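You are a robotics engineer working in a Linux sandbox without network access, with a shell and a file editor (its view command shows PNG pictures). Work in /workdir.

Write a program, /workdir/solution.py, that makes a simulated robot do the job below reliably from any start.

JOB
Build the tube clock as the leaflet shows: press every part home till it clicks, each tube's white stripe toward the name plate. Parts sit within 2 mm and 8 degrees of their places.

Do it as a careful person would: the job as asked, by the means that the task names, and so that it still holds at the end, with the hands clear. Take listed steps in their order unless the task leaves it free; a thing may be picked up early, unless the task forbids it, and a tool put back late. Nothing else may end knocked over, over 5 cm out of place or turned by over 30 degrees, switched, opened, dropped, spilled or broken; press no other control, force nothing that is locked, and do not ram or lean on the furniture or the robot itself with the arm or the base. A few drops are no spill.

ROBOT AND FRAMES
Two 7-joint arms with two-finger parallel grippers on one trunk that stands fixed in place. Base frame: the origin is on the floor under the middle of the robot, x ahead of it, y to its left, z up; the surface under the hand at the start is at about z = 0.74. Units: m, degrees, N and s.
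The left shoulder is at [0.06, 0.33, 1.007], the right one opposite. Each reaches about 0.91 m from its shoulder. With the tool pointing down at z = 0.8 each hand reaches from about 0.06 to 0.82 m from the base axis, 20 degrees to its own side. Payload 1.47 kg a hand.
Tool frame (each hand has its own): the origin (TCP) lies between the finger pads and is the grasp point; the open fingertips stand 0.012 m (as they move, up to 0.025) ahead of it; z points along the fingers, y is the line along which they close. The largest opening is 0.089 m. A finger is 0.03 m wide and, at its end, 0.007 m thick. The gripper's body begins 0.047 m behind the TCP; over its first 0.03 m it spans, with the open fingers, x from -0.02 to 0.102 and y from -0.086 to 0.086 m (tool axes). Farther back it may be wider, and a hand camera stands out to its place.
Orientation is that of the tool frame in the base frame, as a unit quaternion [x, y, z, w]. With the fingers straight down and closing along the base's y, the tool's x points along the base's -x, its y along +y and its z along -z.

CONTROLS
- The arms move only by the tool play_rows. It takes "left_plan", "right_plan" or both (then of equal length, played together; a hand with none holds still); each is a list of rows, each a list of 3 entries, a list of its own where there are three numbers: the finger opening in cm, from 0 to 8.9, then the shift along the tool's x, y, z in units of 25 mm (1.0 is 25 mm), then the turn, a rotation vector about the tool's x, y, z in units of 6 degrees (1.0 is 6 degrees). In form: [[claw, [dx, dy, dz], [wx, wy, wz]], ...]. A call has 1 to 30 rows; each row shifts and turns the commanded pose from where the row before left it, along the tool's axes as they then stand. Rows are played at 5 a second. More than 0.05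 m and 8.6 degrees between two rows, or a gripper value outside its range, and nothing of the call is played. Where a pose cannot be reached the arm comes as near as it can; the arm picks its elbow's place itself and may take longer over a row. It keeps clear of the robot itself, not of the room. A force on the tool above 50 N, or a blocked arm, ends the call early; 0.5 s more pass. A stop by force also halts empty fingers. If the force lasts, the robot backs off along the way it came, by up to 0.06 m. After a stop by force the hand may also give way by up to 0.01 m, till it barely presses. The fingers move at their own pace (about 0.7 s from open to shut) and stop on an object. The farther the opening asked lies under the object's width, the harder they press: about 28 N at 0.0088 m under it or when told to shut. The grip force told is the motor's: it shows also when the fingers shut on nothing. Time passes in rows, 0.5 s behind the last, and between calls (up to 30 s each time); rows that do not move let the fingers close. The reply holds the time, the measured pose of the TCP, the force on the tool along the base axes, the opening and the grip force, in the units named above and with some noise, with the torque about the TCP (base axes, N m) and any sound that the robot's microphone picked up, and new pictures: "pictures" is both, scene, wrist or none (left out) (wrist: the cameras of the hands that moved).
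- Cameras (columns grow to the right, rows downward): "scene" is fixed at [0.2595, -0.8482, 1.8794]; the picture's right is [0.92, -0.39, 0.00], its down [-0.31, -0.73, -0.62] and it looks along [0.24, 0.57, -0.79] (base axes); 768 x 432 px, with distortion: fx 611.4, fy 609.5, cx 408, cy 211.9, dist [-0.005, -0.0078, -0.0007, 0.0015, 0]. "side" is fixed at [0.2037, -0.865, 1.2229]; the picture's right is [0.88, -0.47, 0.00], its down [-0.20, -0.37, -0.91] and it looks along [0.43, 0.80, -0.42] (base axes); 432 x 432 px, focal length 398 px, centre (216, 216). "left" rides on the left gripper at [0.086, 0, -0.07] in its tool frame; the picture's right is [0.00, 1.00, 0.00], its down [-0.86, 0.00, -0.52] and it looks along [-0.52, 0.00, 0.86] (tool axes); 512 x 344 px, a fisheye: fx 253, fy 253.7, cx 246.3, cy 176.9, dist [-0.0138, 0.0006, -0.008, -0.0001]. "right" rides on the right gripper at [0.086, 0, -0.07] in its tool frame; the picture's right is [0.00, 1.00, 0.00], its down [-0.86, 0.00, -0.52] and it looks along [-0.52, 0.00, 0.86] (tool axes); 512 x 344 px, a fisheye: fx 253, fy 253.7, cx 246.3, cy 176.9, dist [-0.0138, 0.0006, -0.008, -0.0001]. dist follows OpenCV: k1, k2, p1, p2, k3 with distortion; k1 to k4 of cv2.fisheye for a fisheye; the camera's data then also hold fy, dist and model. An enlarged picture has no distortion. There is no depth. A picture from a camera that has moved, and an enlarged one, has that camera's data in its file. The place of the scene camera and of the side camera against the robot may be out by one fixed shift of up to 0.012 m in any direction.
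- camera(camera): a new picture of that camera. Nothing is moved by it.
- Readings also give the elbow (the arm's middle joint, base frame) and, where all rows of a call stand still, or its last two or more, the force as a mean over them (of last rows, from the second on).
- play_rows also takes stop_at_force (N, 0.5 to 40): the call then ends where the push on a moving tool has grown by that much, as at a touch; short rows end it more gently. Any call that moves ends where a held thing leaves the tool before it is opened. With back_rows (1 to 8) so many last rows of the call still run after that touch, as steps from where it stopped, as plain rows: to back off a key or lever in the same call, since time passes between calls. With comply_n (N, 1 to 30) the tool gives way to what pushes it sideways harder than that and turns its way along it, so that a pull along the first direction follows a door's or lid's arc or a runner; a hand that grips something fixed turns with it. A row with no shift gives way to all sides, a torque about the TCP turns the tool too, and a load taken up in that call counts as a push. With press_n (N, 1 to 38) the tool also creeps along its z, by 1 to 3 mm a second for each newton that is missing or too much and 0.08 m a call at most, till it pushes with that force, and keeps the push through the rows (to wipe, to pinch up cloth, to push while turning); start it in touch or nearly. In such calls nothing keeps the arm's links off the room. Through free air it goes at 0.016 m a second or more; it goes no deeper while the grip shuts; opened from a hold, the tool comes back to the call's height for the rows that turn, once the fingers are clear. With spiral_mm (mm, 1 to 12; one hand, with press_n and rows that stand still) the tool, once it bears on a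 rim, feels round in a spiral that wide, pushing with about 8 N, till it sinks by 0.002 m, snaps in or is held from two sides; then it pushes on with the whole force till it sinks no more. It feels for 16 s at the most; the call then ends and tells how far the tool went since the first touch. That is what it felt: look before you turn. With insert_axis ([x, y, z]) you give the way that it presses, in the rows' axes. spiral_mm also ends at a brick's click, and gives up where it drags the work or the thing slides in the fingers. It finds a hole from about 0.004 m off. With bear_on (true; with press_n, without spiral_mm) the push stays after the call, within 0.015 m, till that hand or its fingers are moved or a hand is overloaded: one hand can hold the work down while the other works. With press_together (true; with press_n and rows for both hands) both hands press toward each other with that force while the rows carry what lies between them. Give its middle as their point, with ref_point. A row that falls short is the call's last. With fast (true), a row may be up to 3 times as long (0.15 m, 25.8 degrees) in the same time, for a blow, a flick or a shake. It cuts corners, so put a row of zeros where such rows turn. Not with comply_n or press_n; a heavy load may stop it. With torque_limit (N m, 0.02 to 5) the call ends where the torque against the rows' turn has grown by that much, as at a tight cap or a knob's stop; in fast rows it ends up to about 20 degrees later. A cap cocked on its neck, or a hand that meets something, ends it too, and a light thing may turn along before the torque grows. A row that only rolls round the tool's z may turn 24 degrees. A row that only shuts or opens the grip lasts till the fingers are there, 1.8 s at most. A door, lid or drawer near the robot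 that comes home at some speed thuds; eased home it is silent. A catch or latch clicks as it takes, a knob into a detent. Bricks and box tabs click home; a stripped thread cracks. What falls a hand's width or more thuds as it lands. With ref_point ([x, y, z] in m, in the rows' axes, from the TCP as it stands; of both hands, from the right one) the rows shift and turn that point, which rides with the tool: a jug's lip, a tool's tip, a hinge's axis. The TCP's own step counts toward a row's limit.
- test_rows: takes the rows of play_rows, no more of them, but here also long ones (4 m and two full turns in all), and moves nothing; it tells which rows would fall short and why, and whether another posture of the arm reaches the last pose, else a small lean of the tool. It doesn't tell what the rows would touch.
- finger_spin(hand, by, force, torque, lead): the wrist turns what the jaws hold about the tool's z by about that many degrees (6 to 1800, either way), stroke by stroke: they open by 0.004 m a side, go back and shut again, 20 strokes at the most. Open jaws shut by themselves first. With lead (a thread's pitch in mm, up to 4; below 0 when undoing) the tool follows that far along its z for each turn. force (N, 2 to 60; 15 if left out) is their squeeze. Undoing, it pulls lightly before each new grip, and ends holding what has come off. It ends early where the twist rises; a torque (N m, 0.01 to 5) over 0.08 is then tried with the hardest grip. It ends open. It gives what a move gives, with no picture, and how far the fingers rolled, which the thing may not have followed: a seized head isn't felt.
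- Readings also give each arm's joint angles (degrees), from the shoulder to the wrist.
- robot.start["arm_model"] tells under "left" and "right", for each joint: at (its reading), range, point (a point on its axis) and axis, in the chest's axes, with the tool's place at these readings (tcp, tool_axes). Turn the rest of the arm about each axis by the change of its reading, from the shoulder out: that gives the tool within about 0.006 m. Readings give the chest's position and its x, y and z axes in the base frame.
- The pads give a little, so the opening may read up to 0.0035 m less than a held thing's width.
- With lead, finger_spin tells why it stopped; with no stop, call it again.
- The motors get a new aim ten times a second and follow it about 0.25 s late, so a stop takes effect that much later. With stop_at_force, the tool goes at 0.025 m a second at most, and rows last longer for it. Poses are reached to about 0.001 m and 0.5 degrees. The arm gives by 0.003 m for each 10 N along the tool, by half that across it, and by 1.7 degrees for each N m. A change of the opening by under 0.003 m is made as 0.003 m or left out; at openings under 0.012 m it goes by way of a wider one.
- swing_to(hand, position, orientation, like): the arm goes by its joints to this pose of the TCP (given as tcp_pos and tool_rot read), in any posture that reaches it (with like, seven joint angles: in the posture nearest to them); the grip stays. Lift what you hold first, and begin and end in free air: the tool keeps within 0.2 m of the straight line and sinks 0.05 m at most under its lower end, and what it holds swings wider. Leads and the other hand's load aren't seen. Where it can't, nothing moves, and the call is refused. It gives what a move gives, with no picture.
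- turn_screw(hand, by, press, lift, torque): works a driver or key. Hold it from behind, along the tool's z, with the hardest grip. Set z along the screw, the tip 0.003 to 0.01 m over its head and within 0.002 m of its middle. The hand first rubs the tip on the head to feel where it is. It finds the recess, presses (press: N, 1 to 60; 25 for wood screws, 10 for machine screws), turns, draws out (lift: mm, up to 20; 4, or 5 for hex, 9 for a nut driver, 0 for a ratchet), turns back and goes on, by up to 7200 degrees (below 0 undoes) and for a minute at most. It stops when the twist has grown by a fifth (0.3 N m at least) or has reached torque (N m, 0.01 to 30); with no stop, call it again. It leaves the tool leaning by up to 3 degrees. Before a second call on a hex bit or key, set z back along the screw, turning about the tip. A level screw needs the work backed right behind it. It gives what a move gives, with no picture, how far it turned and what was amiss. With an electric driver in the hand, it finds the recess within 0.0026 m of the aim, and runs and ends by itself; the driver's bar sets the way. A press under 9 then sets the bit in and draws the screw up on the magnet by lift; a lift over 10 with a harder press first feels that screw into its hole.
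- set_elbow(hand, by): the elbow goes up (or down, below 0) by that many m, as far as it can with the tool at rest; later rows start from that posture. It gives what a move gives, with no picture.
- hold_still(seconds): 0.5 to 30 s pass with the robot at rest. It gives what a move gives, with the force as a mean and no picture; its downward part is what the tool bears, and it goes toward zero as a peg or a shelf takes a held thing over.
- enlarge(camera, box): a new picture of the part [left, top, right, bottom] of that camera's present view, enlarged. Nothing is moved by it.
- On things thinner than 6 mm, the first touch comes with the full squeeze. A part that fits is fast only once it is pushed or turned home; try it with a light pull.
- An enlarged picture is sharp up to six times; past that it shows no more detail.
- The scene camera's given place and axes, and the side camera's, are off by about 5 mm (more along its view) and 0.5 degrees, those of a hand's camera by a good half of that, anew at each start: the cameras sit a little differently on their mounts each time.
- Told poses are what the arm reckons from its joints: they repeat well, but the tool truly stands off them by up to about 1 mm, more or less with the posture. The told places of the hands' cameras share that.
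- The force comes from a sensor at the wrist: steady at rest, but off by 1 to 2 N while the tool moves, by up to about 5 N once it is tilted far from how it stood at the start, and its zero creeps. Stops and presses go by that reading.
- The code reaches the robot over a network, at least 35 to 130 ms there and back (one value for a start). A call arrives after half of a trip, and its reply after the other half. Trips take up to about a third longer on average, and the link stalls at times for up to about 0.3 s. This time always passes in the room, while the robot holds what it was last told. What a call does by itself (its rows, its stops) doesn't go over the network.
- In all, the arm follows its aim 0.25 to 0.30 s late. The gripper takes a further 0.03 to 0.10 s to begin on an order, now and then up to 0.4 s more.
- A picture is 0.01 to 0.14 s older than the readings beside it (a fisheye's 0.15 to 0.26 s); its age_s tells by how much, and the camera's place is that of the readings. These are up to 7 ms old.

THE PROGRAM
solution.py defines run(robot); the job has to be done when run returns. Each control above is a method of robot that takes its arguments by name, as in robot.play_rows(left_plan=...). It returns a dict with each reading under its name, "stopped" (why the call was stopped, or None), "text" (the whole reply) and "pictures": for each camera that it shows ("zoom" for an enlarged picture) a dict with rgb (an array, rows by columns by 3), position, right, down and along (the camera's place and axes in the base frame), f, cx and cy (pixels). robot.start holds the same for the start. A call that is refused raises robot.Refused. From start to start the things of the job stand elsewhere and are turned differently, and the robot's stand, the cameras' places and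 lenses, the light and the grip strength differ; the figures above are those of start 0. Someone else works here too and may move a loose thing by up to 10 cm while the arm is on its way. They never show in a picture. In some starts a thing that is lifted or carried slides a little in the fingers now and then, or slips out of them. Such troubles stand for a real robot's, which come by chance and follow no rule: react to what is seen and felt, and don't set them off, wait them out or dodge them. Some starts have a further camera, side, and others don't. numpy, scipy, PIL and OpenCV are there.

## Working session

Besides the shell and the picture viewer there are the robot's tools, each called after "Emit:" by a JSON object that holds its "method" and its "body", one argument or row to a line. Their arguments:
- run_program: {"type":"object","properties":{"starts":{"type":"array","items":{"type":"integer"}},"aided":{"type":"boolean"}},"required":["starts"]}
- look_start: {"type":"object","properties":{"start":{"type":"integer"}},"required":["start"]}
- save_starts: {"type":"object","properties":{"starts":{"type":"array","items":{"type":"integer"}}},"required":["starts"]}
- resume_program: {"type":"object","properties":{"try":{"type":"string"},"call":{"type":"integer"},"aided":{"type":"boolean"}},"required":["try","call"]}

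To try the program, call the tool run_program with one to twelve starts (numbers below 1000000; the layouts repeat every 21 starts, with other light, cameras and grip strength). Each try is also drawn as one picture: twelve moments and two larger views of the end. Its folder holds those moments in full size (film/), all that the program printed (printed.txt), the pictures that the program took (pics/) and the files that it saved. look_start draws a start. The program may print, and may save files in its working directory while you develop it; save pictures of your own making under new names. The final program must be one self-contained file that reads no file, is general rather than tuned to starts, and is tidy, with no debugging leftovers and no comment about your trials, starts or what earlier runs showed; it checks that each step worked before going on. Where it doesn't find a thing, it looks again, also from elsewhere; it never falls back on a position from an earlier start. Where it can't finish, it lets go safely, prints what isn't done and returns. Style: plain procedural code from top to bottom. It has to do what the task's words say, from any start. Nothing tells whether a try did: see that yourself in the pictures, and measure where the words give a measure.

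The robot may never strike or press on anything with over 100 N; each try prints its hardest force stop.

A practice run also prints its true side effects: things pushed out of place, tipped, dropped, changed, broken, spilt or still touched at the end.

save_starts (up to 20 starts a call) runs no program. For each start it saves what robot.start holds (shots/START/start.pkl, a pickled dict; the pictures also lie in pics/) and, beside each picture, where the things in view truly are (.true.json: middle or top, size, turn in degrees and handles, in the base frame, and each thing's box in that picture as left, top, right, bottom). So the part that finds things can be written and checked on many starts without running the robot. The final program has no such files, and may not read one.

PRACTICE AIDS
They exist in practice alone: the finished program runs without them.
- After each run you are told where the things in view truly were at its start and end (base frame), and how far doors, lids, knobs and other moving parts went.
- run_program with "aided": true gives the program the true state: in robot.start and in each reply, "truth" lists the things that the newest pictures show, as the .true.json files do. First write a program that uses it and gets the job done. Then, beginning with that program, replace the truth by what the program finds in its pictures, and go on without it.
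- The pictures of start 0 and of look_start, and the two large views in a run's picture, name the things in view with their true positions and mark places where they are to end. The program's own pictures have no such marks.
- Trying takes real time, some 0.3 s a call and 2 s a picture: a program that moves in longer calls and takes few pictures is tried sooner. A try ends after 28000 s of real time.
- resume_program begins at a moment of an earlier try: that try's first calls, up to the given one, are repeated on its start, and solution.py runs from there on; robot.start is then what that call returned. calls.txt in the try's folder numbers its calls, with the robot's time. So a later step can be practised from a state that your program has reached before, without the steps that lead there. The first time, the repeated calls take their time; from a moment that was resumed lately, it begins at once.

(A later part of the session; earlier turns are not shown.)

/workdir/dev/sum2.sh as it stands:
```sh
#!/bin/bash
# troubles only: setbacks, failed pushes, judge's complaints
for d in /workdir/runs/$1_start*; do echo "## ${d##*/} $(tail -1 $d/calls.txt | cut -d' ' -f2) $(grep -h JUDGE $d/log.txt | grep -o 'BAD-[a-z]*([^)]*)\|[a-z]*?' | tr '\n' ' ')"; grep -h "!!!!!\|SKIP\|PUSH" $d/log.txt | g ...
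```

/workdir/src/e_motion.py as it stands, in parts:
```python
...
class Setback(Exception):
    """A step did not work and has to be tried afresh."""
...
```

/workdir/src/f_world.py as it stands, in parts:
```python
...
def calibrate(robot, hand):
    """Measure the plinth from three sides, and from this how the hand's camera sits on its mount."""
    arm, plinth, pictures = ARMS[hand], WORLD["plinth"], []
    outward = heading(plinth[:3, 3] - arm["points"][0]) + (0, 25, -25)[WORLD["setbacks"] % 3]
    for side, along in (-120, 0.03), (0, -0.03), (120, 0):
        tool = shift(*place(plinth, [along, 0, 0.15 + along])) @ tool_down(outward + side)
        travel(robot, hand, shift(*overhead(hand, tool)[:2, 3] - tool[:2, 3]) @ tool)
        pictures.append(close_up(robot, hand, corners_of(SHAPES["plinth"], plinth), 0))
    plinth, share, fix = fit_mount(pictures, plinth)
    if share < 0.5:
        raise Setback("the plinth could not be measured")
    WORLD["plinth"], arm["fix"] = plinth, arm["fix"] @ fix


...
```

```bash
cd /workdir; cat src/h_job.py
```

```text
# ---------------------------------------------------------------- handling parts

STEPS = ([(kind, shift(x * MM, 0.027, 0.0236)) for kind, (x, _, _) in MODULES.items()]
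         + [("hood", shift(0, 0.027, 0.0236))] + [("knob", shift(x * MM, 0.027, 0.03)) for x in KNOB_XS]
         + [("lamp", shift(x * MM, -0.026, 0.0245)) for x in LAMP_XS]
         + [("tube", shift(x * MM, -0.026, 0.024)) for x in TUBE_XS])
# The score of a close-up above which it shows the part.
SURE = 0.3
# How far (mm and degrees) parts may move in the fingers where this differs from the rest: modules held by
# a round component can twist, and the hood only sinks, since pressing levels it.
SLIDES = {"timer": (0.7, 0.3, 4, 0.3, 4, 8), "buzzer": (0.7, 0.3, 4, 0.3, 4, 8), "hood": (0.1, 0.3, 4, 0.1, 0.1, 0.3)}


def steps_left():
    return STEPS[len(WORLD["seated"]):]


def measure(pictures, kind, pose):
    """A part's exact pose from close-ups, and the share of its outline that agrees."""
    leaning = 10 < tilt_of(pose) < 80 and len(pictures) > 1
    turning = 0 if kind in ROUND and tilt_of(pose) < 5 else 4
    slack = np.r_[np.abs(pose[:3, :3].T @ np.diag([3, 3, 3 * leaning])).sum(1), turning * np.abs(pose[2, :3])]
    return fit_pose(pictures, SHAPES[kind], pose, slack + leaning * np.array([0, 0, 0, 5, 5, 0]), 2.5)[:2]


def weigh_close_up(picture):
    return discount_plinth(weigh_colours(picture, 2))


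def stands(kind, pose):
    """Whether a part stands upright on the table."""
    return tilt_of(pose) < 1 and abs(pose[2, 3] - TABLE_Z) < MM


def identify(pictures, kind, spot):
    """Try the ways in which a part may rest near a spot against close-ups. Gives the best score and exact pose."""
    solids, weighed, found = SHAPES[kind], [weigh_close_up(picture) for picture in pictures], []
    ways = ways_to_rest(kind, spot, True)
    for _, rough in rank(weighed, solids, ways, 0.015)[:8]:
        score, rough = match(weighed, solids, [rough], 0.0046)
        found.append((score, *measure(pictures, kind, rough)))
    score, pose, _ = max(found, key=lambda entry: entry[0] + entry[2])
    if len(pictures) > 1 and WORLD["setbacks"]:
        askew = max((match_freely(weighed, solids, rough) for _, rough in rank(weighed[-1:], solids, ways, 0.015)[:8]),
                    key=lambda entry: entry[0])
        if askew[0] > score + 0.4 or score < SURE:
            score, pose = askew[0] - 0.15, askew[1]
    if kind == "knob":
        pose = knob_by_bore(pictures, pose)
    if kind in ROUND and tilt_of(pose) > 1:
        pose = pose @ spin(Z, heading(pose[2, :2]))
    if score > SURE and not stands(kind, pose):
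        # What seems to be a fallen part may be another part that stands.
        spot = GRID[cell_of(middle_of(solids, pose))]
        for other in {other for other, _ in steps_left()} - {kind}:
            if match(weighed, SHAPES[other], ways_to_rest(other, spot, False), 0.01)[0] > score + 0.2:
                return -np.inf, pose
    return score, pose


def examine(robot, kind, pose):
    """Look at a part from near by, and from more sides after a setback or if it has fallen or hides its stripe.

    Gives its pose, or None if it is not there, and whether all is known to seat it."""
    solids, maps, pictures, score = SHAPES[kind], obstacles(), [], 0
    cell = cell_of(middle_of(solids, pose))
    spot = GRID[cell] + relief()[cell] * Z
    hand = nearest_hand(spot)
    outward = heading(spot - ARMS[hand]["points"][0])
    first = (heading(-pose[:3, 1]) if kind == "tube" else outward) + 75 * max(0, WORLD["setbacks"] - 1)
    looks = [(first + turn, 0) for turn in (0, 120, -120, 60, -60, 180, 90, -90, 30, -30, 150, -150)]
    for side, lean in looks + [(outward, 30), (outward, 50)]:
        height = max(spot[2] + 0.01, corners_of(solids, pose)[:, 2].max() - 0.055)
        tool = shift(*spot[:2], height) @ tool_down(side, lean) @ shift(0.045, 0, -0.12)
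        if lean and pictures or not can_visit(hand, tool, maps):
            continue
        travel(robot, hand, tool)
        if ARMS[hand]["opening"] < 0.04:
            set_opening(robot, hand, 0.05)
        pictures = pictures[-1:] + [close_up(robot, hand, corners_of(solids, pose), 0.025)]
        score, pose = identify(pictures, kind, spot)
        if len(pictures) < 2 and (score > -0.4 if WORLD["setbacks"] else score > SURE and not stands(kind, pose)):
            continue
        if score < SURE or kind != "tube" or not stands(kind, pose):
            break
        for picture in pictures:
            stripe = stripe_heading(picture, measure([picture], kind, pose)[0])
            if stripe is not None:
                return shift(*pose[:3, 3]) @ spin(Z, stripe + 90), True
    return pose if score >= SURE else None, kind == "lamp" or kind != "tube" and stands(kind, pose)


def find_part(robot, kind):
    """Go through the likeliest finds of a kind until one proves right."""
    finds = WORLD["finds"][kind]
    while finds and (finds[0][0] > -0.8 or WORLD["setbacks"]):
        _, guess = finds.pop(0)
        pose, ready = examine(robot, kind, guess)
        if pose is not None:
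            forget_part(kind, guess)
            forget_part(kind, pose)
            return pose, ready
    raise Setback(f"no {kind} is where it was seen")


def take_hold(robot, move, pose):
    """Shut the fingers on a part, and note how it looks in them."""
    hand, kind, grasp, width = (move[key] for key in ("hand", "kind", "grasp", "width"))
    arm = ARMS[hand]
    set_opening(robot, hand, 0)
    if abs(arm["gap"] - width + 0.5 * MM) > (3 * MM if move["aim"] == "seat" else 0.6 * width):
        raise Setback(f"the fingers did not get the {kind}")
    x, _, z = (inverse(arm["tool"]) @ pose @ grasp)[:3, 3]
    held = shift(x, 0, z) @ inverse(grasp)
    pinch = shift(*place(arm["tool"], (tip_reach(width) - 0.006) * Z)) @ spin(Z, heading(arm["tool"][:3, 1]) + 90)
    picture = close_up(robot, hand, corners_of(SHAPES[kind], arm["tool"] @ held), 0.015)
    points, angles = learn_marks(picture, SHAPES[kind], arm["tool"] @ held)
    if len(points) < 30:
        raise Setback(f"the {kind} does not show in the fingers")
    arm["load"] = dict(move, width=arm["gap"], held=held, taken=held, clicked=False, pinch=inverse(arm["tool"]) @ pinch,
                       marks=place(inverse(pinch) @ arm["tool"] @ held, points), angles=angles)


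def pick(robot, move, pose):
    """Make sure that a part is still in its place, take it and lift it."""
    hand, kind, grasp = move["hand"], move["kind"], move["grasp"]
    arm, solids = ARMS[hand], SHAPES[kind]
    travel(robot, hand, outlook(hand, pose @ grasp))
    set_opening(robot, hand, move["width"] + 0.012)
    picture = close_up(robot, hand, corners_of(solids, pose))
    score, rough = match([weigh_close_up(picture)], solids, [pose], 0.004)
    if score < (SURE if stands(kind, pose) else -0.2):
        raise Setback(f"the {kind} has moved")
    # The first look saw the whole part, so its pose holds unless the colours lead to a clearly better fit.
    first, share = measure([picture], kind, pose)
    second, better = measure([picture], kind, shift(*middle_of(solids, rough) - middle_of(solids, pose)) @ pose)
    pose = second if better > share + 0.1 or not stands(kind, pose) else first
    goal = pose @ grasp
    move_straight(robot, hand, raised(goal, LIFT))
    move_straight(robot, hand, raised(goal, 0.04))
    move_straight(robot, hand, goal, 0.01, stop_at_force=4)
    if arm["tool"][2, 3] > goal[2, 3] + 2.5 * MM:
        raise Setback(f"the fingers met something at the {kind}")
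    take_hold(robot, dict(move, refuge=pose), pose)
    if kind in ("lamp", "tube") and 10 < tilt_of(pose) < 70:
        move_straight(robot, hand, shift(*0.025 * pose[:3, 2]) @ arm["aim"], 0.005)
    move_straight(robot, hand, raised(arm["aim"], goal[2, 3] + LIFT - arm["aim"][2, 3]), 0.02)


def hand_over(robot, move):
    """Pass a fallen part from the hand that holds its foot to the other hand. Gives the move that is left."""
    giver, taker, pose = move["hand"], OTHER[move["hand"]], meeting(move["hand"], move["kind"], move["grasp"])
    grasp, width = head_grasp(move["kind"])
    onward = dict(move, hand=taker, grasp=grasp, width=width, refuge=move["target"])
    travel(robot, giver, pose @ move["grasp"])
    ARMS[taker]["parked"] = False
    try:
        swing(robot, taker, pose @ grasp @ shift(z=-LIFT))
        set_opening(robot, taker, width + 0.014)
        move_straight(robot, taker, pose @ grasp, 0.01, stop_at_force=4)
        take_hold(robot, onward, pose)
    finally:
        idle = giver if ARMS[taker]["load"] else taker
        ARMS[idle]["load"] = None
        set_opening(robot, idle, width + 0.016)
        move_straight(robot, idle, ARMS[idle]["aim"] @ shift(z=-LIFT), 0.015)
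        park(robot, idle)
    return onward


def check_hold(robot, hand):
    """Follow how the part has slid, tipped or twisted in the fingers since it was taken. Gives how far it sank (mm)."""
    arm = ARMS[hand]
    load = arm["load"]
    spread = np.array(SLIDES.get(load["kind"], (0.7, 0.3, 4, 0.3, 4, 0.3)))
    picture = close_up(robot, hand, corners_of(SHAPES[load["kind"]], arm["tool"] @ load["taken"]), 0.015)
    slide, clearness = follow_marks(picture, load["marks"], load["angles"], arm["tool"] @ load["pinch"], spread)
    slide[np.abs(slide) < [1, 1, 0.8, 2, 1.8, 1.5]] = 0
    slide *= clearness > 0.2
    load["held"] = load["pinch"] @ nudge(slide) @ inverse(load["pinch"]) @ load["taken"]
    return -slide[2]


def carry(robot, hand, goal):
    """Take the part in the hand to a tool pose: straight and just over what is on the table, or else by a swing."""
    arm, path = ARMS[hand], joint_path(hand, goal)
    points = np.r_[hand_points(0.05), corners_of(SHAPES[arm["load"]["kind"]], arm["load"]["held"])]
    heights = obstacles()[-1][1]
    rise = max(0, 0.02 - min(clearance(place(pose, points), heights) for pose in path))
    path = [raised(pose, rise) for pose in path]
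    if rise > 0.045 or any(joints_for(hand, pose) is None for pose in path[::3]):
        travel(robot, hand, goal)
    else:
        play(robot, hand, path + [goal])


def release(robot, hand):
    """Open the fingers a little and draw them up. A part that has clicked counts as seated from here on."""
    arm = ARMS[hand]
    if arm["load"] and arm["load"]["clicked"]:
        WORLD["seated"].append(steps_left()[0])
    arm["load"] = None
    if arm["opening"] == 0:
        set_opening(robot, hand, arm["gap"] + 0.007)
    move_straight(robot, hand, raised(arm["aim"], np.clip(SWING_Z - arm["aim"][2, 3], 0, LIFT)), 0.02)


def set_down(robot, hand, target):
    """Put the part in the hand on the table."""
    load = ARMS[hand]["load"]
    carry(robot, hand, raised(target @ inverse(load["held"]), LIFT))
    move_straight(robot, hand, raised(target @ inverse(load["held"]), 0.035), stop_at_force=4)
    check_hold(robot, hand)
    move_straight(robot, hand, raised(target @ inverse(load["held"]), 0.01), 0.005, stop_at_force=4)
    move_straight(robot, hand, raised(target @ inverse(load["held"]), -0.003), 0.002, stop_at_force=3)
    release(robot, hand)


def locate_plinth(robot, hand, seat):
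    """Measure the plinth afresh around a seat, past the part in the hand."""
    arm, plinth = ARMS[hand], WORLD["plinth"]
    picture = close_up(robot, hand, place(plinth @ seat, [[x, y, 0] for x in (-0.06, 0.06) for y in (-0.06, 0.06)]), 0)
    solids = assembly() + untraced(SHAPES[arm["load"]["kind"]], inverse(plinth) @ arm["tool"] @ arm["load"]["held"])
    plinth, share = fit_plinth(picture, solids, plinth, [2, 2, 0, 0, 0, 1])
    if share < 0.4:
        raise Setback("the plinth is not where it was")
    WORLD["plinth"] = plinth


def wiggle(tool, centre, radius, yaw):
    """Poses that lead a held part round a small level circle while they rock it about its upright axis."""
    angles, reaches = np.arange(1, 13) * np.pi / 4, radius * np.r_[0.6, np.ones(9), 0.6, 0]
    ways = zip(reaches * np.cos(angles), reaches * np.sin(angles), yaw * np.sin(angles * 4 / 3))
    return [shift(x, y) @ turned_about(centre, turn) @ tool for x, y, turn in ways]


def push_in(robot, hand, home):
    """Push the held part into its seat till it clicks, feeling for it if need be, and hard only once it sinks."""
    arm = ARMS[hand]
    load, centre = arm["load"], home[:3, 3]
    down = {"insert_axis": (-arm["tool"][2, :3]).tolist()} if tilt_of(arm["tool"]) < 177 else {}

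    def entered(margin=3.2 * MM):
        return load["clicked"] or (arm["tool"] @ load["held"])[2, 3] < centre[2] + margin

    def push(force, poses=None):
        yielding = {} if poses else {"comply_n": 2}
        play(robot, hand, poses or [arm["aim"]] * 6, press_n=force, bear_on=True, **down, **yielding)

    def feel_for_key():
        """Turn a tube either way till the flat of its base drops into the socket."""
        straight = arm["aim"]
        for way in 1, -1:
            for yaws in [[yaw] * 2 for yaw in range(3, 22, 3)] + [[14, 7, 0, 0]]:
                if not entered():
                    level = raised(straight, arm["aim"][2, 3] - straight[2, 3])
                    push(8, [turned_about(centre, way * yaw) @ level for yaw in yaws])

    push(8)
    # The pin strips of a module need a firm push right from the rim.
    force = 16 if load["kind"] in MODULES else 9
    if load["kind"] in MODULES and not entered():
        push(force)
    for radius in 0.8 * MM, 1.5 * MM:
        if not entered():
            push(force, wiggle(arm["aim"], centre, radius, 3 if load["kind"] == "tube" else 0.6))
        if load["kind"] == "tube" and radius < MM:
            feel_for_key()
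    # How the hood hangs in the fingers is less well known than for the other parts.
    for force in 20, 26, 32:
        if (entered() or load["kind"] == "hood" and entered(8 * MM)) and not load["clicked"]:
            push(force)
    play(robot, hand, [arm["aim"]] * 8, press_n=2, comply_n=1, **down)


def press_home(robot, hand, target):
    """Bring the part in the hand to its seat and press it in till it clicks."""
    arm = ARMS[hand]
    load, seat = arm["load"], inverse(WORLD["plinth"]) @ target
    view = outlook(hand, shift(*0.02 * WORLD["plinth"][:3, 1]) @ target @ inverse(load["held"]))
    carry(robot, hand, view)
    for _ in range(3):
        locate_plinth(robot, hand, seat)
        home = WORLD["plinth"] @ seat
        for height in LIFT, 0.04:
            move_straight(robot, hand, raised(home @ inverse(load["held"]), height))
        if check_hold(robot, hand) > 2.5 and load["kind"] in MODULES:
            raise Setback(f"the {load['kind']} has slid too far in the fingers to be pressed")
        for height, pace in (0.025, 0.008), (0.015 if load["kind"] == "knob" else 0.01, 0.005):
            move_straight(robot, hand, raised(home @ inverse(load["held"]), height), pace, stop_at_force=5)
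        push_in(robot, hand, home)
        if load["clicked"]:
            return release(robot, hand)
        # Pictures hardly tell which way up the smoked hood is, but upside down it stays far above its seat.
        WORLD["hood upside down"] = load["kind"] == "hood" and (arm["tool"] @ load["held"] - home)[2, 3] > 0.012
        move_straight(robot, hand, raised(arm["aim"], 0.015), 0.005)
        move_straight(robot, hand, raised(arm["aim"], LIFT - 0.02))
        if WORLD["hood upside down"]:
            break
        move_straight(robot, hand, view)
    raise Setback(f"the {load['kind']} did not click in")


def install(robot, kind, seat):
    """Find a part, move it on till it can be taken properly, and seat it."""
    pose, ready = find_part(robot, kind)
    # A part that keeps giving trouble where it is goes to a free place first.
    ready = ready and WORLD["setbacks"] < 3
    if WORLD.pop("hood upside down", False) and stands(kind, pose):
        pose, ready = resting(SHAPES[kind], pose @ spin(X, 180), pose[:3, 3]), False
    for _ in range(6):
        move = plan_move(kind, pose, WORLD["plinth"] @ seat, ready)
        pick(robot, move, pose)
        if move["aim"] == "seat":
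            return press_home(robot, move["hand"], move["target"])
        if move["aim"] == "hand over":
            move = hand_over(robot, move)
        set_down(robot, move["hand"], move["target"])
        pose, ready = examine(robot, kind, move["target"])
        if pose is None:
            break
    raise Setback(f"the {kind} did not come within reach")


def clear_hands(robot):
    """Put back what a hand still holds, and draw the hands up."""
    for hand, arm in ARMS.items():
        if arm["load"] and not arm["load"]["clicked"] and arm["gap"] > 4 * MM:
            arm["load"]["width"] = arm["gap"]
            move_straight(robot, hand, raised(arm["aim"], max(0, TABLE_Z + 0.13 - arm["aim"][2, 3])), 0.02)
            set_down(robot, hand, arm["load"]["refuge"])
        elif arm["load"] or arm["aim"][2, 3] < TABLE_Z + 0.11:
            release(robot, hand)


def run(robot):
    learn_arms(robot.start)
    while steps_left() and WORLD["setbacks"] < 8:
        try:
            clear_hands(robot)
            survey(robot, [kind for kind, _ in steps_left()])
            for kind, seat in steps_left():
                install(robot, kind, seat)
                WORLD["setbacks"] = 0
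        except (Setback, robot.Refused) as trouble:
            print("Setback:", trouble)
            WORLD["setbacks"] += 1
    for _ in range(3):
        try:
            clear_hands(robot)
            for hand in HANDS:
                park(robot, hand)
        except (Setback, robot.Refused) as trouble:
            print("Setback:", trouble)
    print("Not done: " + ", ".join(kind for kind, _ in steps_left()) if steps_left() else "The clock is built.")
```

```bash
cd /workdir; sed -i 's/    if share < 0.5:\n        raise Setback("the plinth could not/XX/' src/f_world.py; python3 - <<'E'
import re
p='/workdir/src/f_world.py'
s=open(p).read()
s=s.replace('''    if share < 0.5:
        raise Setback("the plinth could not be measured")''','''    if share < 0.35:
        raise Setback("the plinth could not be measured")''')
open(p,'w').write(s)
E
grep -n "share < " src/*.py; cat dev/lg.sh; cat dev/log.py; ls runs | tail -14
```

```text
src/f_world.py:110:    if share < 0.35:
src/h_job.py:225:    if share < 0.4:
#!/bin/bash
# lg.sh run from_time to_time : compact log
awk -v a=$2 -v b=$3 '$1>=a&&$1<=b' /workdir/runs/$1/log.txt | grep -v "search\| fit \| hold " | sed -E 's/ +/ /g; s/\[ /[/g; s/([0-9]{3})\.[0-9]*( |\])/\1\2/g' | cut -c1-${4:-150}


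import pickle, time as _time
np.set_printoptions(precision=2,suppress=True,linewidth=200)
_S={'n':0,'t':0,'f':None,'step':''}
def LOG(*a):
    if _S['f'] is None: _S['f']=open('log.txt','w')
    print('%6.1f'%_S['t'],*a,file=_S['f'],flush=True)
def six(T): return np.r_[T[:3,3]*1000,turn_vector(T)]
def _wrap(name):
    def deco(g):
        f=globals()[name]
        globals()[name]=lambda *a,**k: g(f,*a,**k)
    return deco
@_wrap('take_readings')
def _(f,r):
    _S['t']=r.get('time',_S['t']); return f(r)
def _keep(z,tag,**kw):
    _S['n']+=1; pickle.dump(dict({k:v for k,v in z.items() if k not in('layers','cells','evidence')},**kw),open('%03d_%s.pkl'%(_S['n'],tag),'wb'))
@_wrap('close_up')
def _(f,robot,hand,*a,**k):
    import sys
    who=sys._getframe(2).f_code.co_name
    who={'take_hold':'grip'}.get(who,who)
    z=f(robot,hand,*a,**k); A=ARMS[hand]
    _keep(z,who[:6]+'_'+_S['step'],tool=A['tool'],gap=A['gap'],load=A['load'],plinth=WORLD['plinth'],seated=list(WORLD['seated'])); return z
@_wrap('wide_view')
def _(f,robot,hand):
    z=f(robot,hand); _keep(z,'wide'); return z
@_wrap('search')
def _(f,pics,kind,*a):
    _S['quiet']=1; r=f(pics,kind,*a); _S['quiet']=0
    LOG(' search',kind,' '.join('%.2f(%.3f,%.3f%s)'%(s,*middle_of(SHAPES[kind],p)[:2],' t%.0f'%tilt_of(p) if tilt_of(p)>5 else '') for s,p in r)); return r
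@_wrap('match')
def _(f,*a):
    r=f(*a)
    import sys
    if not _S.get('quiet'): LOG('  match %.2f #%d'%(r[0],_S['n']),r[1][:3,3]*1000,'yaw %.0f tilt %.0f'%(heading(r[1][:3,0]),tilt_of(r[1])))
    return r
@_wrap('fit_pose')
def _(f,pics,solids,pose,*a):
    r=f(pics,solids,pose,*a)
    if not _S.get('quiet'): LOG('  fit %.2f #%d'%(r[1],_S['n']),six(inverse(pose)@r[0]),six(r[2]) if len(a)>2 else '')
    return r
@_wrap('stripe_heading')
def _(f,*a):
    r=f(*a); LOG('  stripe',r); return r
@_wrap('plan_move')
def _(f,kind,pose,*a):
    t=_time.process_time(); m=f(kind,pose,*a)
    LOG(' PLAN',kind,m['hand'],'slant %.0f w%.0f'%(180-tilt_of(pose@m['grasp']),m['width']*1000),m['aim']+('' if m['aim']=='seat' else ' %s tilt %.0f'%(m['target'][:2,3],tilt_of(m['target']))),'grasp',six(m['grasp'])[:3],'%.1fs'%(_time.process_time()-t)); return m
@_wrap('install')
def _(f,robot,kind,seat):
    _S['step']=kind; LOG('=====',kind,seat[0,3])
    try: return f(robot,kind,seat)
    except Exception as e:
        LOG('!!!!!',repr(e)); k=(kind,round(seat[0,3],3)); _S[k]=_S.get(k,0)+1
        if _S.get('skip') and _S[k]>=5: LOG('SKIP',k); clear_hands(robot); WORLD['seated'].append((kind,seat)); return
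        raise
@_wrap('push_in')
def _(f,robot,hand,home):
    _S['home']=home; _S['line']=''
    try: r=f(robot,hand,home)
    finally: _S['home']=None; LOG('  PUSH',_S['step'],hand[0],_S['line'])
    return r
@_wrap('play')
def _(f,robot,hand,poses,**o):
    r=f(robot,hand,poses,**o); A=ARMS[hand]
    if _S.get('home') is not None and A['load']:
        e=(inverse(WORLD['plinth'])@A['tool']@A['load']['held']-inverse(WORLD['plinth'])@_S['home'])[:3,3]*1000
        _S['line']+=' %s%s:%.1f(%.1f,%.1f)%s%s'%('' if 'comply_n' in o else 'w' if len(poses)>5 else 'y',o.get('press_n'),e[2],e[0],e[1],r.get('heard') or '',' STOP '+r['stopped'].split('): ')[-1][:28] if r['stopped'] else '')
    elif r['stopped'] or r.get('heard'): LOG('  stop',str(r['stopped'])[:75],r.get('heard'),'z %.4f gap %.4f'%(A['tool'][2,3],A['gap']),r[hand+'_ft_force'])
    return r
@_wrap('pick')
def _(f,robot,m,pose):
    f(robot,m,pose); A=ARMS[m['hand']]; LOG('  picked gap %.1f'%(A['gap']*1000),six(A['load']['held']@m['grasp'])[:3])
@_wrap('identify')
def _(f,pics,kind,spot):
    _S['quiet']=1
    try: r=f(pics,kind,spot)
    finally: _S['quiet']=0
    LOG('  ident %.2f #%d'%(r[0],_S['n']),r[1][:3,3]*1000,'yaw %.0f tilt %.0f'%(heading(r[1][:3,0]),tilt_of(r[1]))); return r
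@_wrap('follow_marks')
def _(f,*a):
    r=f(*a); LOG('  SLIDE' if (np.abs(r[0])>[1,1,1.5,2,1.8,1.5]).any() else '  hold',_S['step'],'#%d %.2f'%(_S['n'],r[1]),np.round(r[0],1)); return r
@_wrap('clear_hands')
def _(f,robot):
    try: return f(robot)
    except Exception as e: LOG('!!!!! in clear_hands',repr(e)); raise
@_wrap('survey')
def _(f,robot,k):
    try: return f(robot,k)
    except Exception as e: LOG('!!!!! in survey',repr(e)); raise
@_wrap('travel')
def _(f,robot,hand,goal):
    import sys
    if sys._getframe(2).f_code.co_name=='carry': LOG('  SWUNG',_S['step'])
    return f(robot,hand,goal)
028_start52
028_start53
029_start43
029_start44
029_start45
029_start47
029_start48
029_start49
029_start50
029_start51
029_start54
029_start55
029_start57
029_start60
```

```bash
cd /workdir; dev/sum2.sh 029 200
```

```text
## 029_start43 1293.5 
 162.5 PUSH timer l 8:5.6 16:3.5 w16:2.0 20:2.0 26:1.7 32:1.2 2:1.3
 170.7 !!!!! Setback('the timer has slid too far in the fingers to be pressed')
 325.9 PUSH timer l 8:5.8 16:4.5 w16:2.1 20:2.2 26:1.9 32:1.4 2:1.6
 351.7 PUSH timer l 8:5.3 16:5.1 w16:3.2 20:3.2 26:3.1 32:2.9 2:3.0
 513.4 !!!!! Setback('the fingers did not get the power')
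## 029_start44 1022.9 
## 029_start45 1117.2 
 125.2 !!!!! Setback('the timer slipped')
## 029_start47 1139.3 
 120.8 !!!!! Setback('the fingers did not get the timer')
## 029_start48 1412.8 
 399.0 PUSH hood r 8:4.6 w9:3.1 20:2.6 26:2.3 32:2.1 2:1.7
 419.0 PUSH hood r 8:-0.1 20:-0.3 26:-0.3 32:-0.4 2:-0.6
 439.4 PUSH hood r 8:-0.7 20:-0.8 26:-0.8 32:-1.1 2:-1.7
 444.3 !!!!! Setback('the hood did not click in')
 701.1 !!!!! Setback('there is no way to take the lamp')
## 029_start49 1148.0 
 120.4 !!!!! Setback('the fingers did not get the timer')
 505.2 PUSH hood r 8:4.7 w9:4.5 w9:4.2 20:4.1 26:3.8 32:3.6 2:3.1
## 029_start50 1087.2 
## 029_start51 479.0 BAD-ti(18,-549,-24,44) BAD-lo(107,-466,-24,-160) BAD-bu(50,-458,-24,-146) BAD-po(37,-157,-24,-144) BAD-ho(-29,198,-24,24) BAD-kn(-15,-192,-30,0) BAD-kn(-231,-192,-30,0) BAD-la(-162,-28,-24,0) BAD-la(-248,-28,-24,0) BAD-tu(-3,137,-24,-30) BAD-tu(-33,137,-24,-30) BAD-tu(-89,137,-24,-30) BAD-tu(-28,-178,-24,-109) BAD-tu(-84,-178,-24,-109) BAD-tu(-114,-178,-24,-109) 
 57.5 !!!!! in survey Setback('the plinth could not be measured')
 115.2 !!!!! in survey Setback('the plinth could not be measured')
 177.5 !!!!! in survey Setback('the plinth could not be measured')
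 238.3 !!!!! in survey Setback('the plinth could not be measured')
 295.9 !!!!! in survey Setback('the plinth could not be measured')
 353.5 !!!!! in survey Setback('the plinth could not be measured')
 414.8 !!!!! in survey Setback('the plinth could not be measured')
 473.7 !!!!! in survey Setback('the plinth could not be measured')
## 029_start54 1380.0 
 247.8 !!!!! Setback('the buzzer slipped')
 474.3 PUSH buzzer l 8:6.1 16:5.8 w16:5.6 w16:5.1 2:5.6
 696.2 !!!!! Setback('the knob slipped')
## 029_start55 937.1 
## 029_start57 1254.3 
 186.7 !!!!! Setback('the fingers did not get the logic')
## 029_start60 1201.5 
 188.8 !!!!! Setback('the logic has slid too far in the fingers to be pressed')
 489.5 PUSH power r 8:6.0 16:5.8 w16:5.6 w16:5.5 2:5.4
```

```bash
cd /workdir; awk '$1>=335&&$1<=560' runs/029_start48/log.txt | grep -v search | cut -c1-220; ls runs/029_start48/*hood*
```

```text
 343.2   PUSH power l  8:6.0(0.7,0.6) 16:5.0(-0.0,0.5) w16:-0.6(-0.7,0.5)snap 2:-0.5(-0.8,0.5)
 346.0 ===== hood 0.0
 354.0   ident 1.65 #39 [ 512.86 -202.25  740.  ] yaw 29 tilt 0
 354.0  PLAN hood right slant 0 w40 seat grasp [ 0.    0.   28.89] 0.2s
 360.6   match 1.59 #40 [ 513.66 -203.85  740.  ] yaw 29 tilt 0
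 360.6   fit 0.79 #40 [-0.02 -1.48  0.    0.   -0.   -0.86] 
 360.6   fit 0.79 #40 [ 0.01  0.31  0.   -0.   -0.   -0.86] 
 369.0   picked gap 39.9 [0.28 0.   0.01]
 380.7   fit 0.99 #42 [-1.39  0.31 -0.   -0.    0.    0.  ] 
 383.9   hold hood #43 1.78 [-0.  -0.1 -1.2  0.  -0.  -0.2]
 399.0   PUSH hood r  8:4.6(-0.8,1.1) w9:3.1(-1.2,0.8) 20:2.6(-1.2,1.2) 26:2.3(-1.0,1.4) 32:2.1(-1.1,1.4) 2:1.7(2.4,-1.5)
 403.6   fit 0.98 #44 [ 0.66 -0.51 -0.    0.   -0.   -0.23] 
 406.8   SLIDE hood #45 1.73 [-0.  -0.6 -3.4  0.   0.   0.2]
 419.0   PUSH hood r  8:-0.1(-0.7,1.0) 20:-0.3(-0.9,1.3) 26:-0.3(-0.9,1.3) 32:-0.4(-0.9,1.3) 2:-0.6(1.8,-1.7)
 423.4   fit 0.99 #46 [-0.46 -0.1  -0.    0.   -0.   -0.09] 
 426.7   SLIDE hood #47 1.63 [-0.  -0.8 -3.7  0.   0.   0.3]
 439.4   PUSH hood r  8:-0.7(0.7,1.6) 20:-0.8(0.7,1.8) 26:-0.8(0.6,1.8) 32:-1.1(0.5,1.8) 2:-1.7(2.2,-0.9)
 444.3 !!!!! Setback('the hood did not click in')
 459.6   SLIDE hood #48 1.42 [-0.  -0.4 -2.   0.   0.  -0.1]
 463.4   stop stopped in row 5 (right hand): the force on the tool changed by as much as  None z 0.7712 gap 0.0399 [0.0, -0.3, 0.4]
 502.6 ===== hood 0.0
 524.3   ident 1.70 #57 [ 517.67 -201.74  740.  ] yaw 27 tilt 0
 531.3   ident 1.48 #58 [ 516.16 -201.7   740.  ] yaw 27 tilt 0
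 531.3  PLAN hood right slant 0 w40 seat grasp [ 0.    0.   28.89] 0.2s
 542.2   match 1.59 #59 [ 518.16 -201.7   740.  ] yaw 27 tilt 0
 542.2   fit 0.89 #59 [ 0.86 -1.37  0.   -0.   -0.    0.6 ] 
 542.2   fit 0.89 #59 [-0.92 -0.47  0.   -0.   -0.    0.6 ] 
 550.5   picked gap 39.9 [0.51 0.   0.51]
runs/029_start48/039_examin_hood.pkl
runs/029_start48/040_pick_hood.pkl
runs/029_start48/041_grip_hood.pkl
runs/029_start48/042_locate_hood.pkl
runs/029_start48/043_check__hood.pkl
runs/029_start48/044_locate_hood.pkl
runs/029_start48/045_check__hood.pkl
runs/029_start48/046_locate_hood.pkl
runs/029_start48/047_check__hood.pkl
runs/029_start48/048_check__hood.pkl
runs/029_start48/057_examin_hood.pkl
runs/029_start48/058_examin_hood.pkl
runs/029_start48/059_pick_hood.pkl
runs/029_start48/060_grip_hood.pkl
runs/029_start48/061_locate_hood.pkl
runs/029_start48/062_check__hood.pkl
```

```bash
cd /workdir; awk '$1>=100&&$1<=400' runs/029_start43/log.txt | grep -v search | cut -c1-220; ls runs/029_start43/*timer*; cat dev/pairs.py; cat dev/judge.py
```

```text
 113.4   ident 1.17 #15 [733.1 319.8 740. ] yaw 169 tilt 0
 113.4  PLAN timer left slant 10 w18 seat grasp [-9.67  1.8  36.22] 0.2s
 122.7   match 1.51 #16 [733.1 319.8 740. ] yaw 170 tilt 0
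 122.7   fit 0.99 #16 [-0.16  0.19  0.   -0.   -0.    0.01] 
 122.7   fit 0.99 #16 [-0.16  0.19  0.   -0.   -0.    0.01] 
 131.9   picked gap 17.7 [-0.58  0.    0.18]
 141.3   fit 1.00 #18 [-0.51  0.4  -0.   -0.   -0.    0.04] 
 144.8   hold timer #19 1.07 [-0.1  0.1  0.1  0.1  0.   0.1]
 162.5   PUSH timer l  8:5.6(0.6,-0.5) 16:3.5(-0.8,-0.4) w16:2.0(-1.4,-0.5) 20:2.0(-1.3,-0.5) 26:1.7(-1.2,-0.4) 32:1.2(-1.0,-0.1) 2:1.3(-2.4,-2.2)
 167.1   fit 0.30 #20 [ 0.4   0.35 -0.    0.    0.    1.43] 
 167.1   fit 1.00 #20 [-2.24 -0.29  0.   -0.   -0.    1.45] 
 170.7   SLIDE timer #21 0.74 [ 0.3  0.3 -2.5 -0.   9.7  0.2]
 170.7 !!!!! Setback('the timer has slid too far in the fingers to be pressed')
 184.7   SLIDE timer #22 1.13 [ 0.8  0.4 -1.6 -0.1  9.   0.5]
 188.8   stop stopped in row 6 (left hand): the force on the tool changed by as much as w None z 0.7775 gap 0.0177 [1.1, 0.2, 1.0]
 223.8 ===== timer -0.01
 262.2   ident 1.20 #31 [731.99 321.31 740.  ] yaw 171 tilt 0
 273.1   ident 1.13 #32 [732.11 321.22 740.  ] yaw 171 tilt 0
 273.1  PLAN timer left slant 10 w18 seat grasp [-9.67  1.8  36.22] 0.2s
 286.5   match 1.41 #33 [732.11 321.22 740.  ] yaw 170 tilt 0
 286.5   fit 0.99 #33 [ 0.03  0.47  0.   -0.   -0.   -0.3 ] 
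 286.5   fit 0.99 #33 [ 0.03  0.47  0.   -0.   -0.   -0.3 ] 
 295.4   picked gap 17.7 [-0.11  0.    0.67]
 304.6   fit 1.00 #35 [-0.04  0.26  0.   -0.   -0.   -0.  ] 
 308.1   hold timer #36 1.07 [-0.2 -0.1  0.1 -0.   0.1  0. ]
 325.9   PUSH timer l  8:5.8(0.8,-0.1) 16:4.5(-0.2,-0.5) w16:2.1(-1.7,-0.6) 20:2.2(-1.6,-0.5) 26:1.9(-1.7,-0.4) 32:1.4(-1.8,-0.3) 2:1.6(-2.1,-1.2)
 330.5   fit 1.00 #37 [-0.2  -1.05  0.   -0.    0.    0.28] 
 333.9   SLIDE timer #38 0.78 [ 0.8 -0.  -2.4 -0.1 14.   0.5]
 351.7   PUSH timer l  8:5.3(-1.3,-0.5) 16:5.1(-1.0,-0.4) w16:3.2(1.6,-0.6) 20:3.2(1.6,-0.6) 26:3.1(1.7,-0.6) 32:2.9(1.8,-0.5) 2:3.0(1.4,-0.8)
 356.5   fit 1.00 #39 [-0.45 -0.36  0.   -0.    0.    0.16] 
 360.0   SLIDE timer #40 1.00 [-0.7  0.2  1.8 -0.4 -2.1  0.5]
 374.2   PUSH timer l  8:4.9(-0.5,-0.5) 16:4.8(-0.4,-0.4) w16:2.7(0.0,-0.3) 20:-0.7(0.2,-0.4)snap 2:-0.5(0.0,-0.5)
 377.1 ===== logic -0.054
 385.2   ident 1.31 #41 [432.68  81.88 740.  ] yaw -71 tilt 0
 385.2  PLAN logic left slant 0 w17 seat grasp [-7.    1.6  33.99] 0.2s
 392.6   match 1.38 #42 [432.68  81.88 740.  ] yaw -72 tilt 0
 392.6   fit 0.91 #42 [-0.49 -0.47 -0.   -0.   -0.   -0.21] 
 392.6   fit 0.91 #42 [-0.49 -0.47 -0.   -0.   -0.   -0.21] 
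runs/029_start43/015_examin_timer.pkl
runs/029_start43/016_pick_timer.pkl
runs/029_start43/017_grip_timer.pkl
runs/029_start43/018_locate_timer.pkl
runs/029_start43/019_check__timer.pkl
runs/029_start43/020_locate_timer.pkl
runs/029_start43/021_check__timer.pkl
runs/029_start43/022_check__timer.pkl
runs/029_start43/031_examin_timer.pkl
runs/029_start43/032_examin_timer.pkl
runs/029_start43/033_pick_timer.pkl
runs/029_start43/034_grip_timer.pkl
runs/029_start43/035_locate_timer.pkl
runs/029_start43/036_check__timer.pkl
runs/029_start43/037_locate_timer.pkl
runs/029_start43/038_check__timer.pkl
runs/029_start43/039_locate_timer.pkl
runs/029_start43/040_check__timer.pkl
exec(open('/workdir/dev/off.py').read())
ims=[]
for g in sys.argv[3:]:
  for f in sorted(glob.glob(g)):
    z=L(f)
    im=z['rgb'].astype(float); im=np.clip((im/np.percentile(im,99))**0.6*255,0,255).astype(np.uint8)[...,::-1].copy()
    S=int(sys.argv[2]); im=cv2.resize(im,(S,S),interpolation=cv2.INTER_AREA); cv2.putText(im,f[9:-4],(3,14),0,0.5,(0,0,255),1); ims.append(im)
sheet(ims,int(sys.argv[1]),'a')


KIND={'clock plinth':'plinth','logic module':'logic','timer module':'timer','power module':'power','buzzer module':'buzzer','smoked hood':'hood','brass knob':'knob','dot lamp':'lamp','glow tube':'tube'}
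@_wrap('run')
def _(f,robot):
    try: f(robot)
    finally:
        T=robot.camera(camera='scene').get('truth')
        if T:
            P=[t for t in T if 'plinth' in t['name']][0]; P0=[t for t in robot.start['truth'] if 'plinth' in t['name']][0]
            F=shift(*P['centre'][:2],TABLE_Z)@spin(Z,P['yaw']); out='JUDGE plinth moved %.0f mm %.0f deg;'%(1000*np.hypot(*(np.array(P['centre'])-P0['centre'])[:2]),wrap(P['yaw']-P0['yaw']))
            for kind,seat in STEPS:
                ts=[t for t in T if KIND.get(t['name'])==kind]
                if not ts: out+=' %s?'%kind; continue
                t=min(ts,key=lambda t:np.hypot(*(place(inverse(F),t['centre'])-seat[:3,3])[:2])); e=(place(inverse(F),t['centre'])-seat[:3,3])*1000
                dz=(t['foot_top_z'][0]-TABLE_Z-seat[2,3])*1000; yaw=wrap(t['yaw']-P['yaw'])
                if kind=='hood': yaw=wrap(2*yaw)/2
                if kind in('knob','lamp'): yaw=0
                bad=np.hypot(*e[:2])>3 or abs(dz)>2 or abs(yaw)>5 or t['tilt']>3
                out+=' %s%s(%.0f,%.0f,%.0f,%d)'%('BAD-' if bad else '',kind[:2],*e[:2],dz,yaw) if bad or kind=='tube' else ''
            LOG(out)
```

```bash
cd /workdir; python3 dev/pairs.py 4 400 'runs/029_start48/04[1-8]*hood.pkl' && cp v/a.png v/a48.png; python3 dev/pairs.py 4 400 'runs/029_start43/03[4-9]*timer.pkl' 'runs/029_start43/040*' 'runs/029_start43/021*'
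```

```text
(no output)
```

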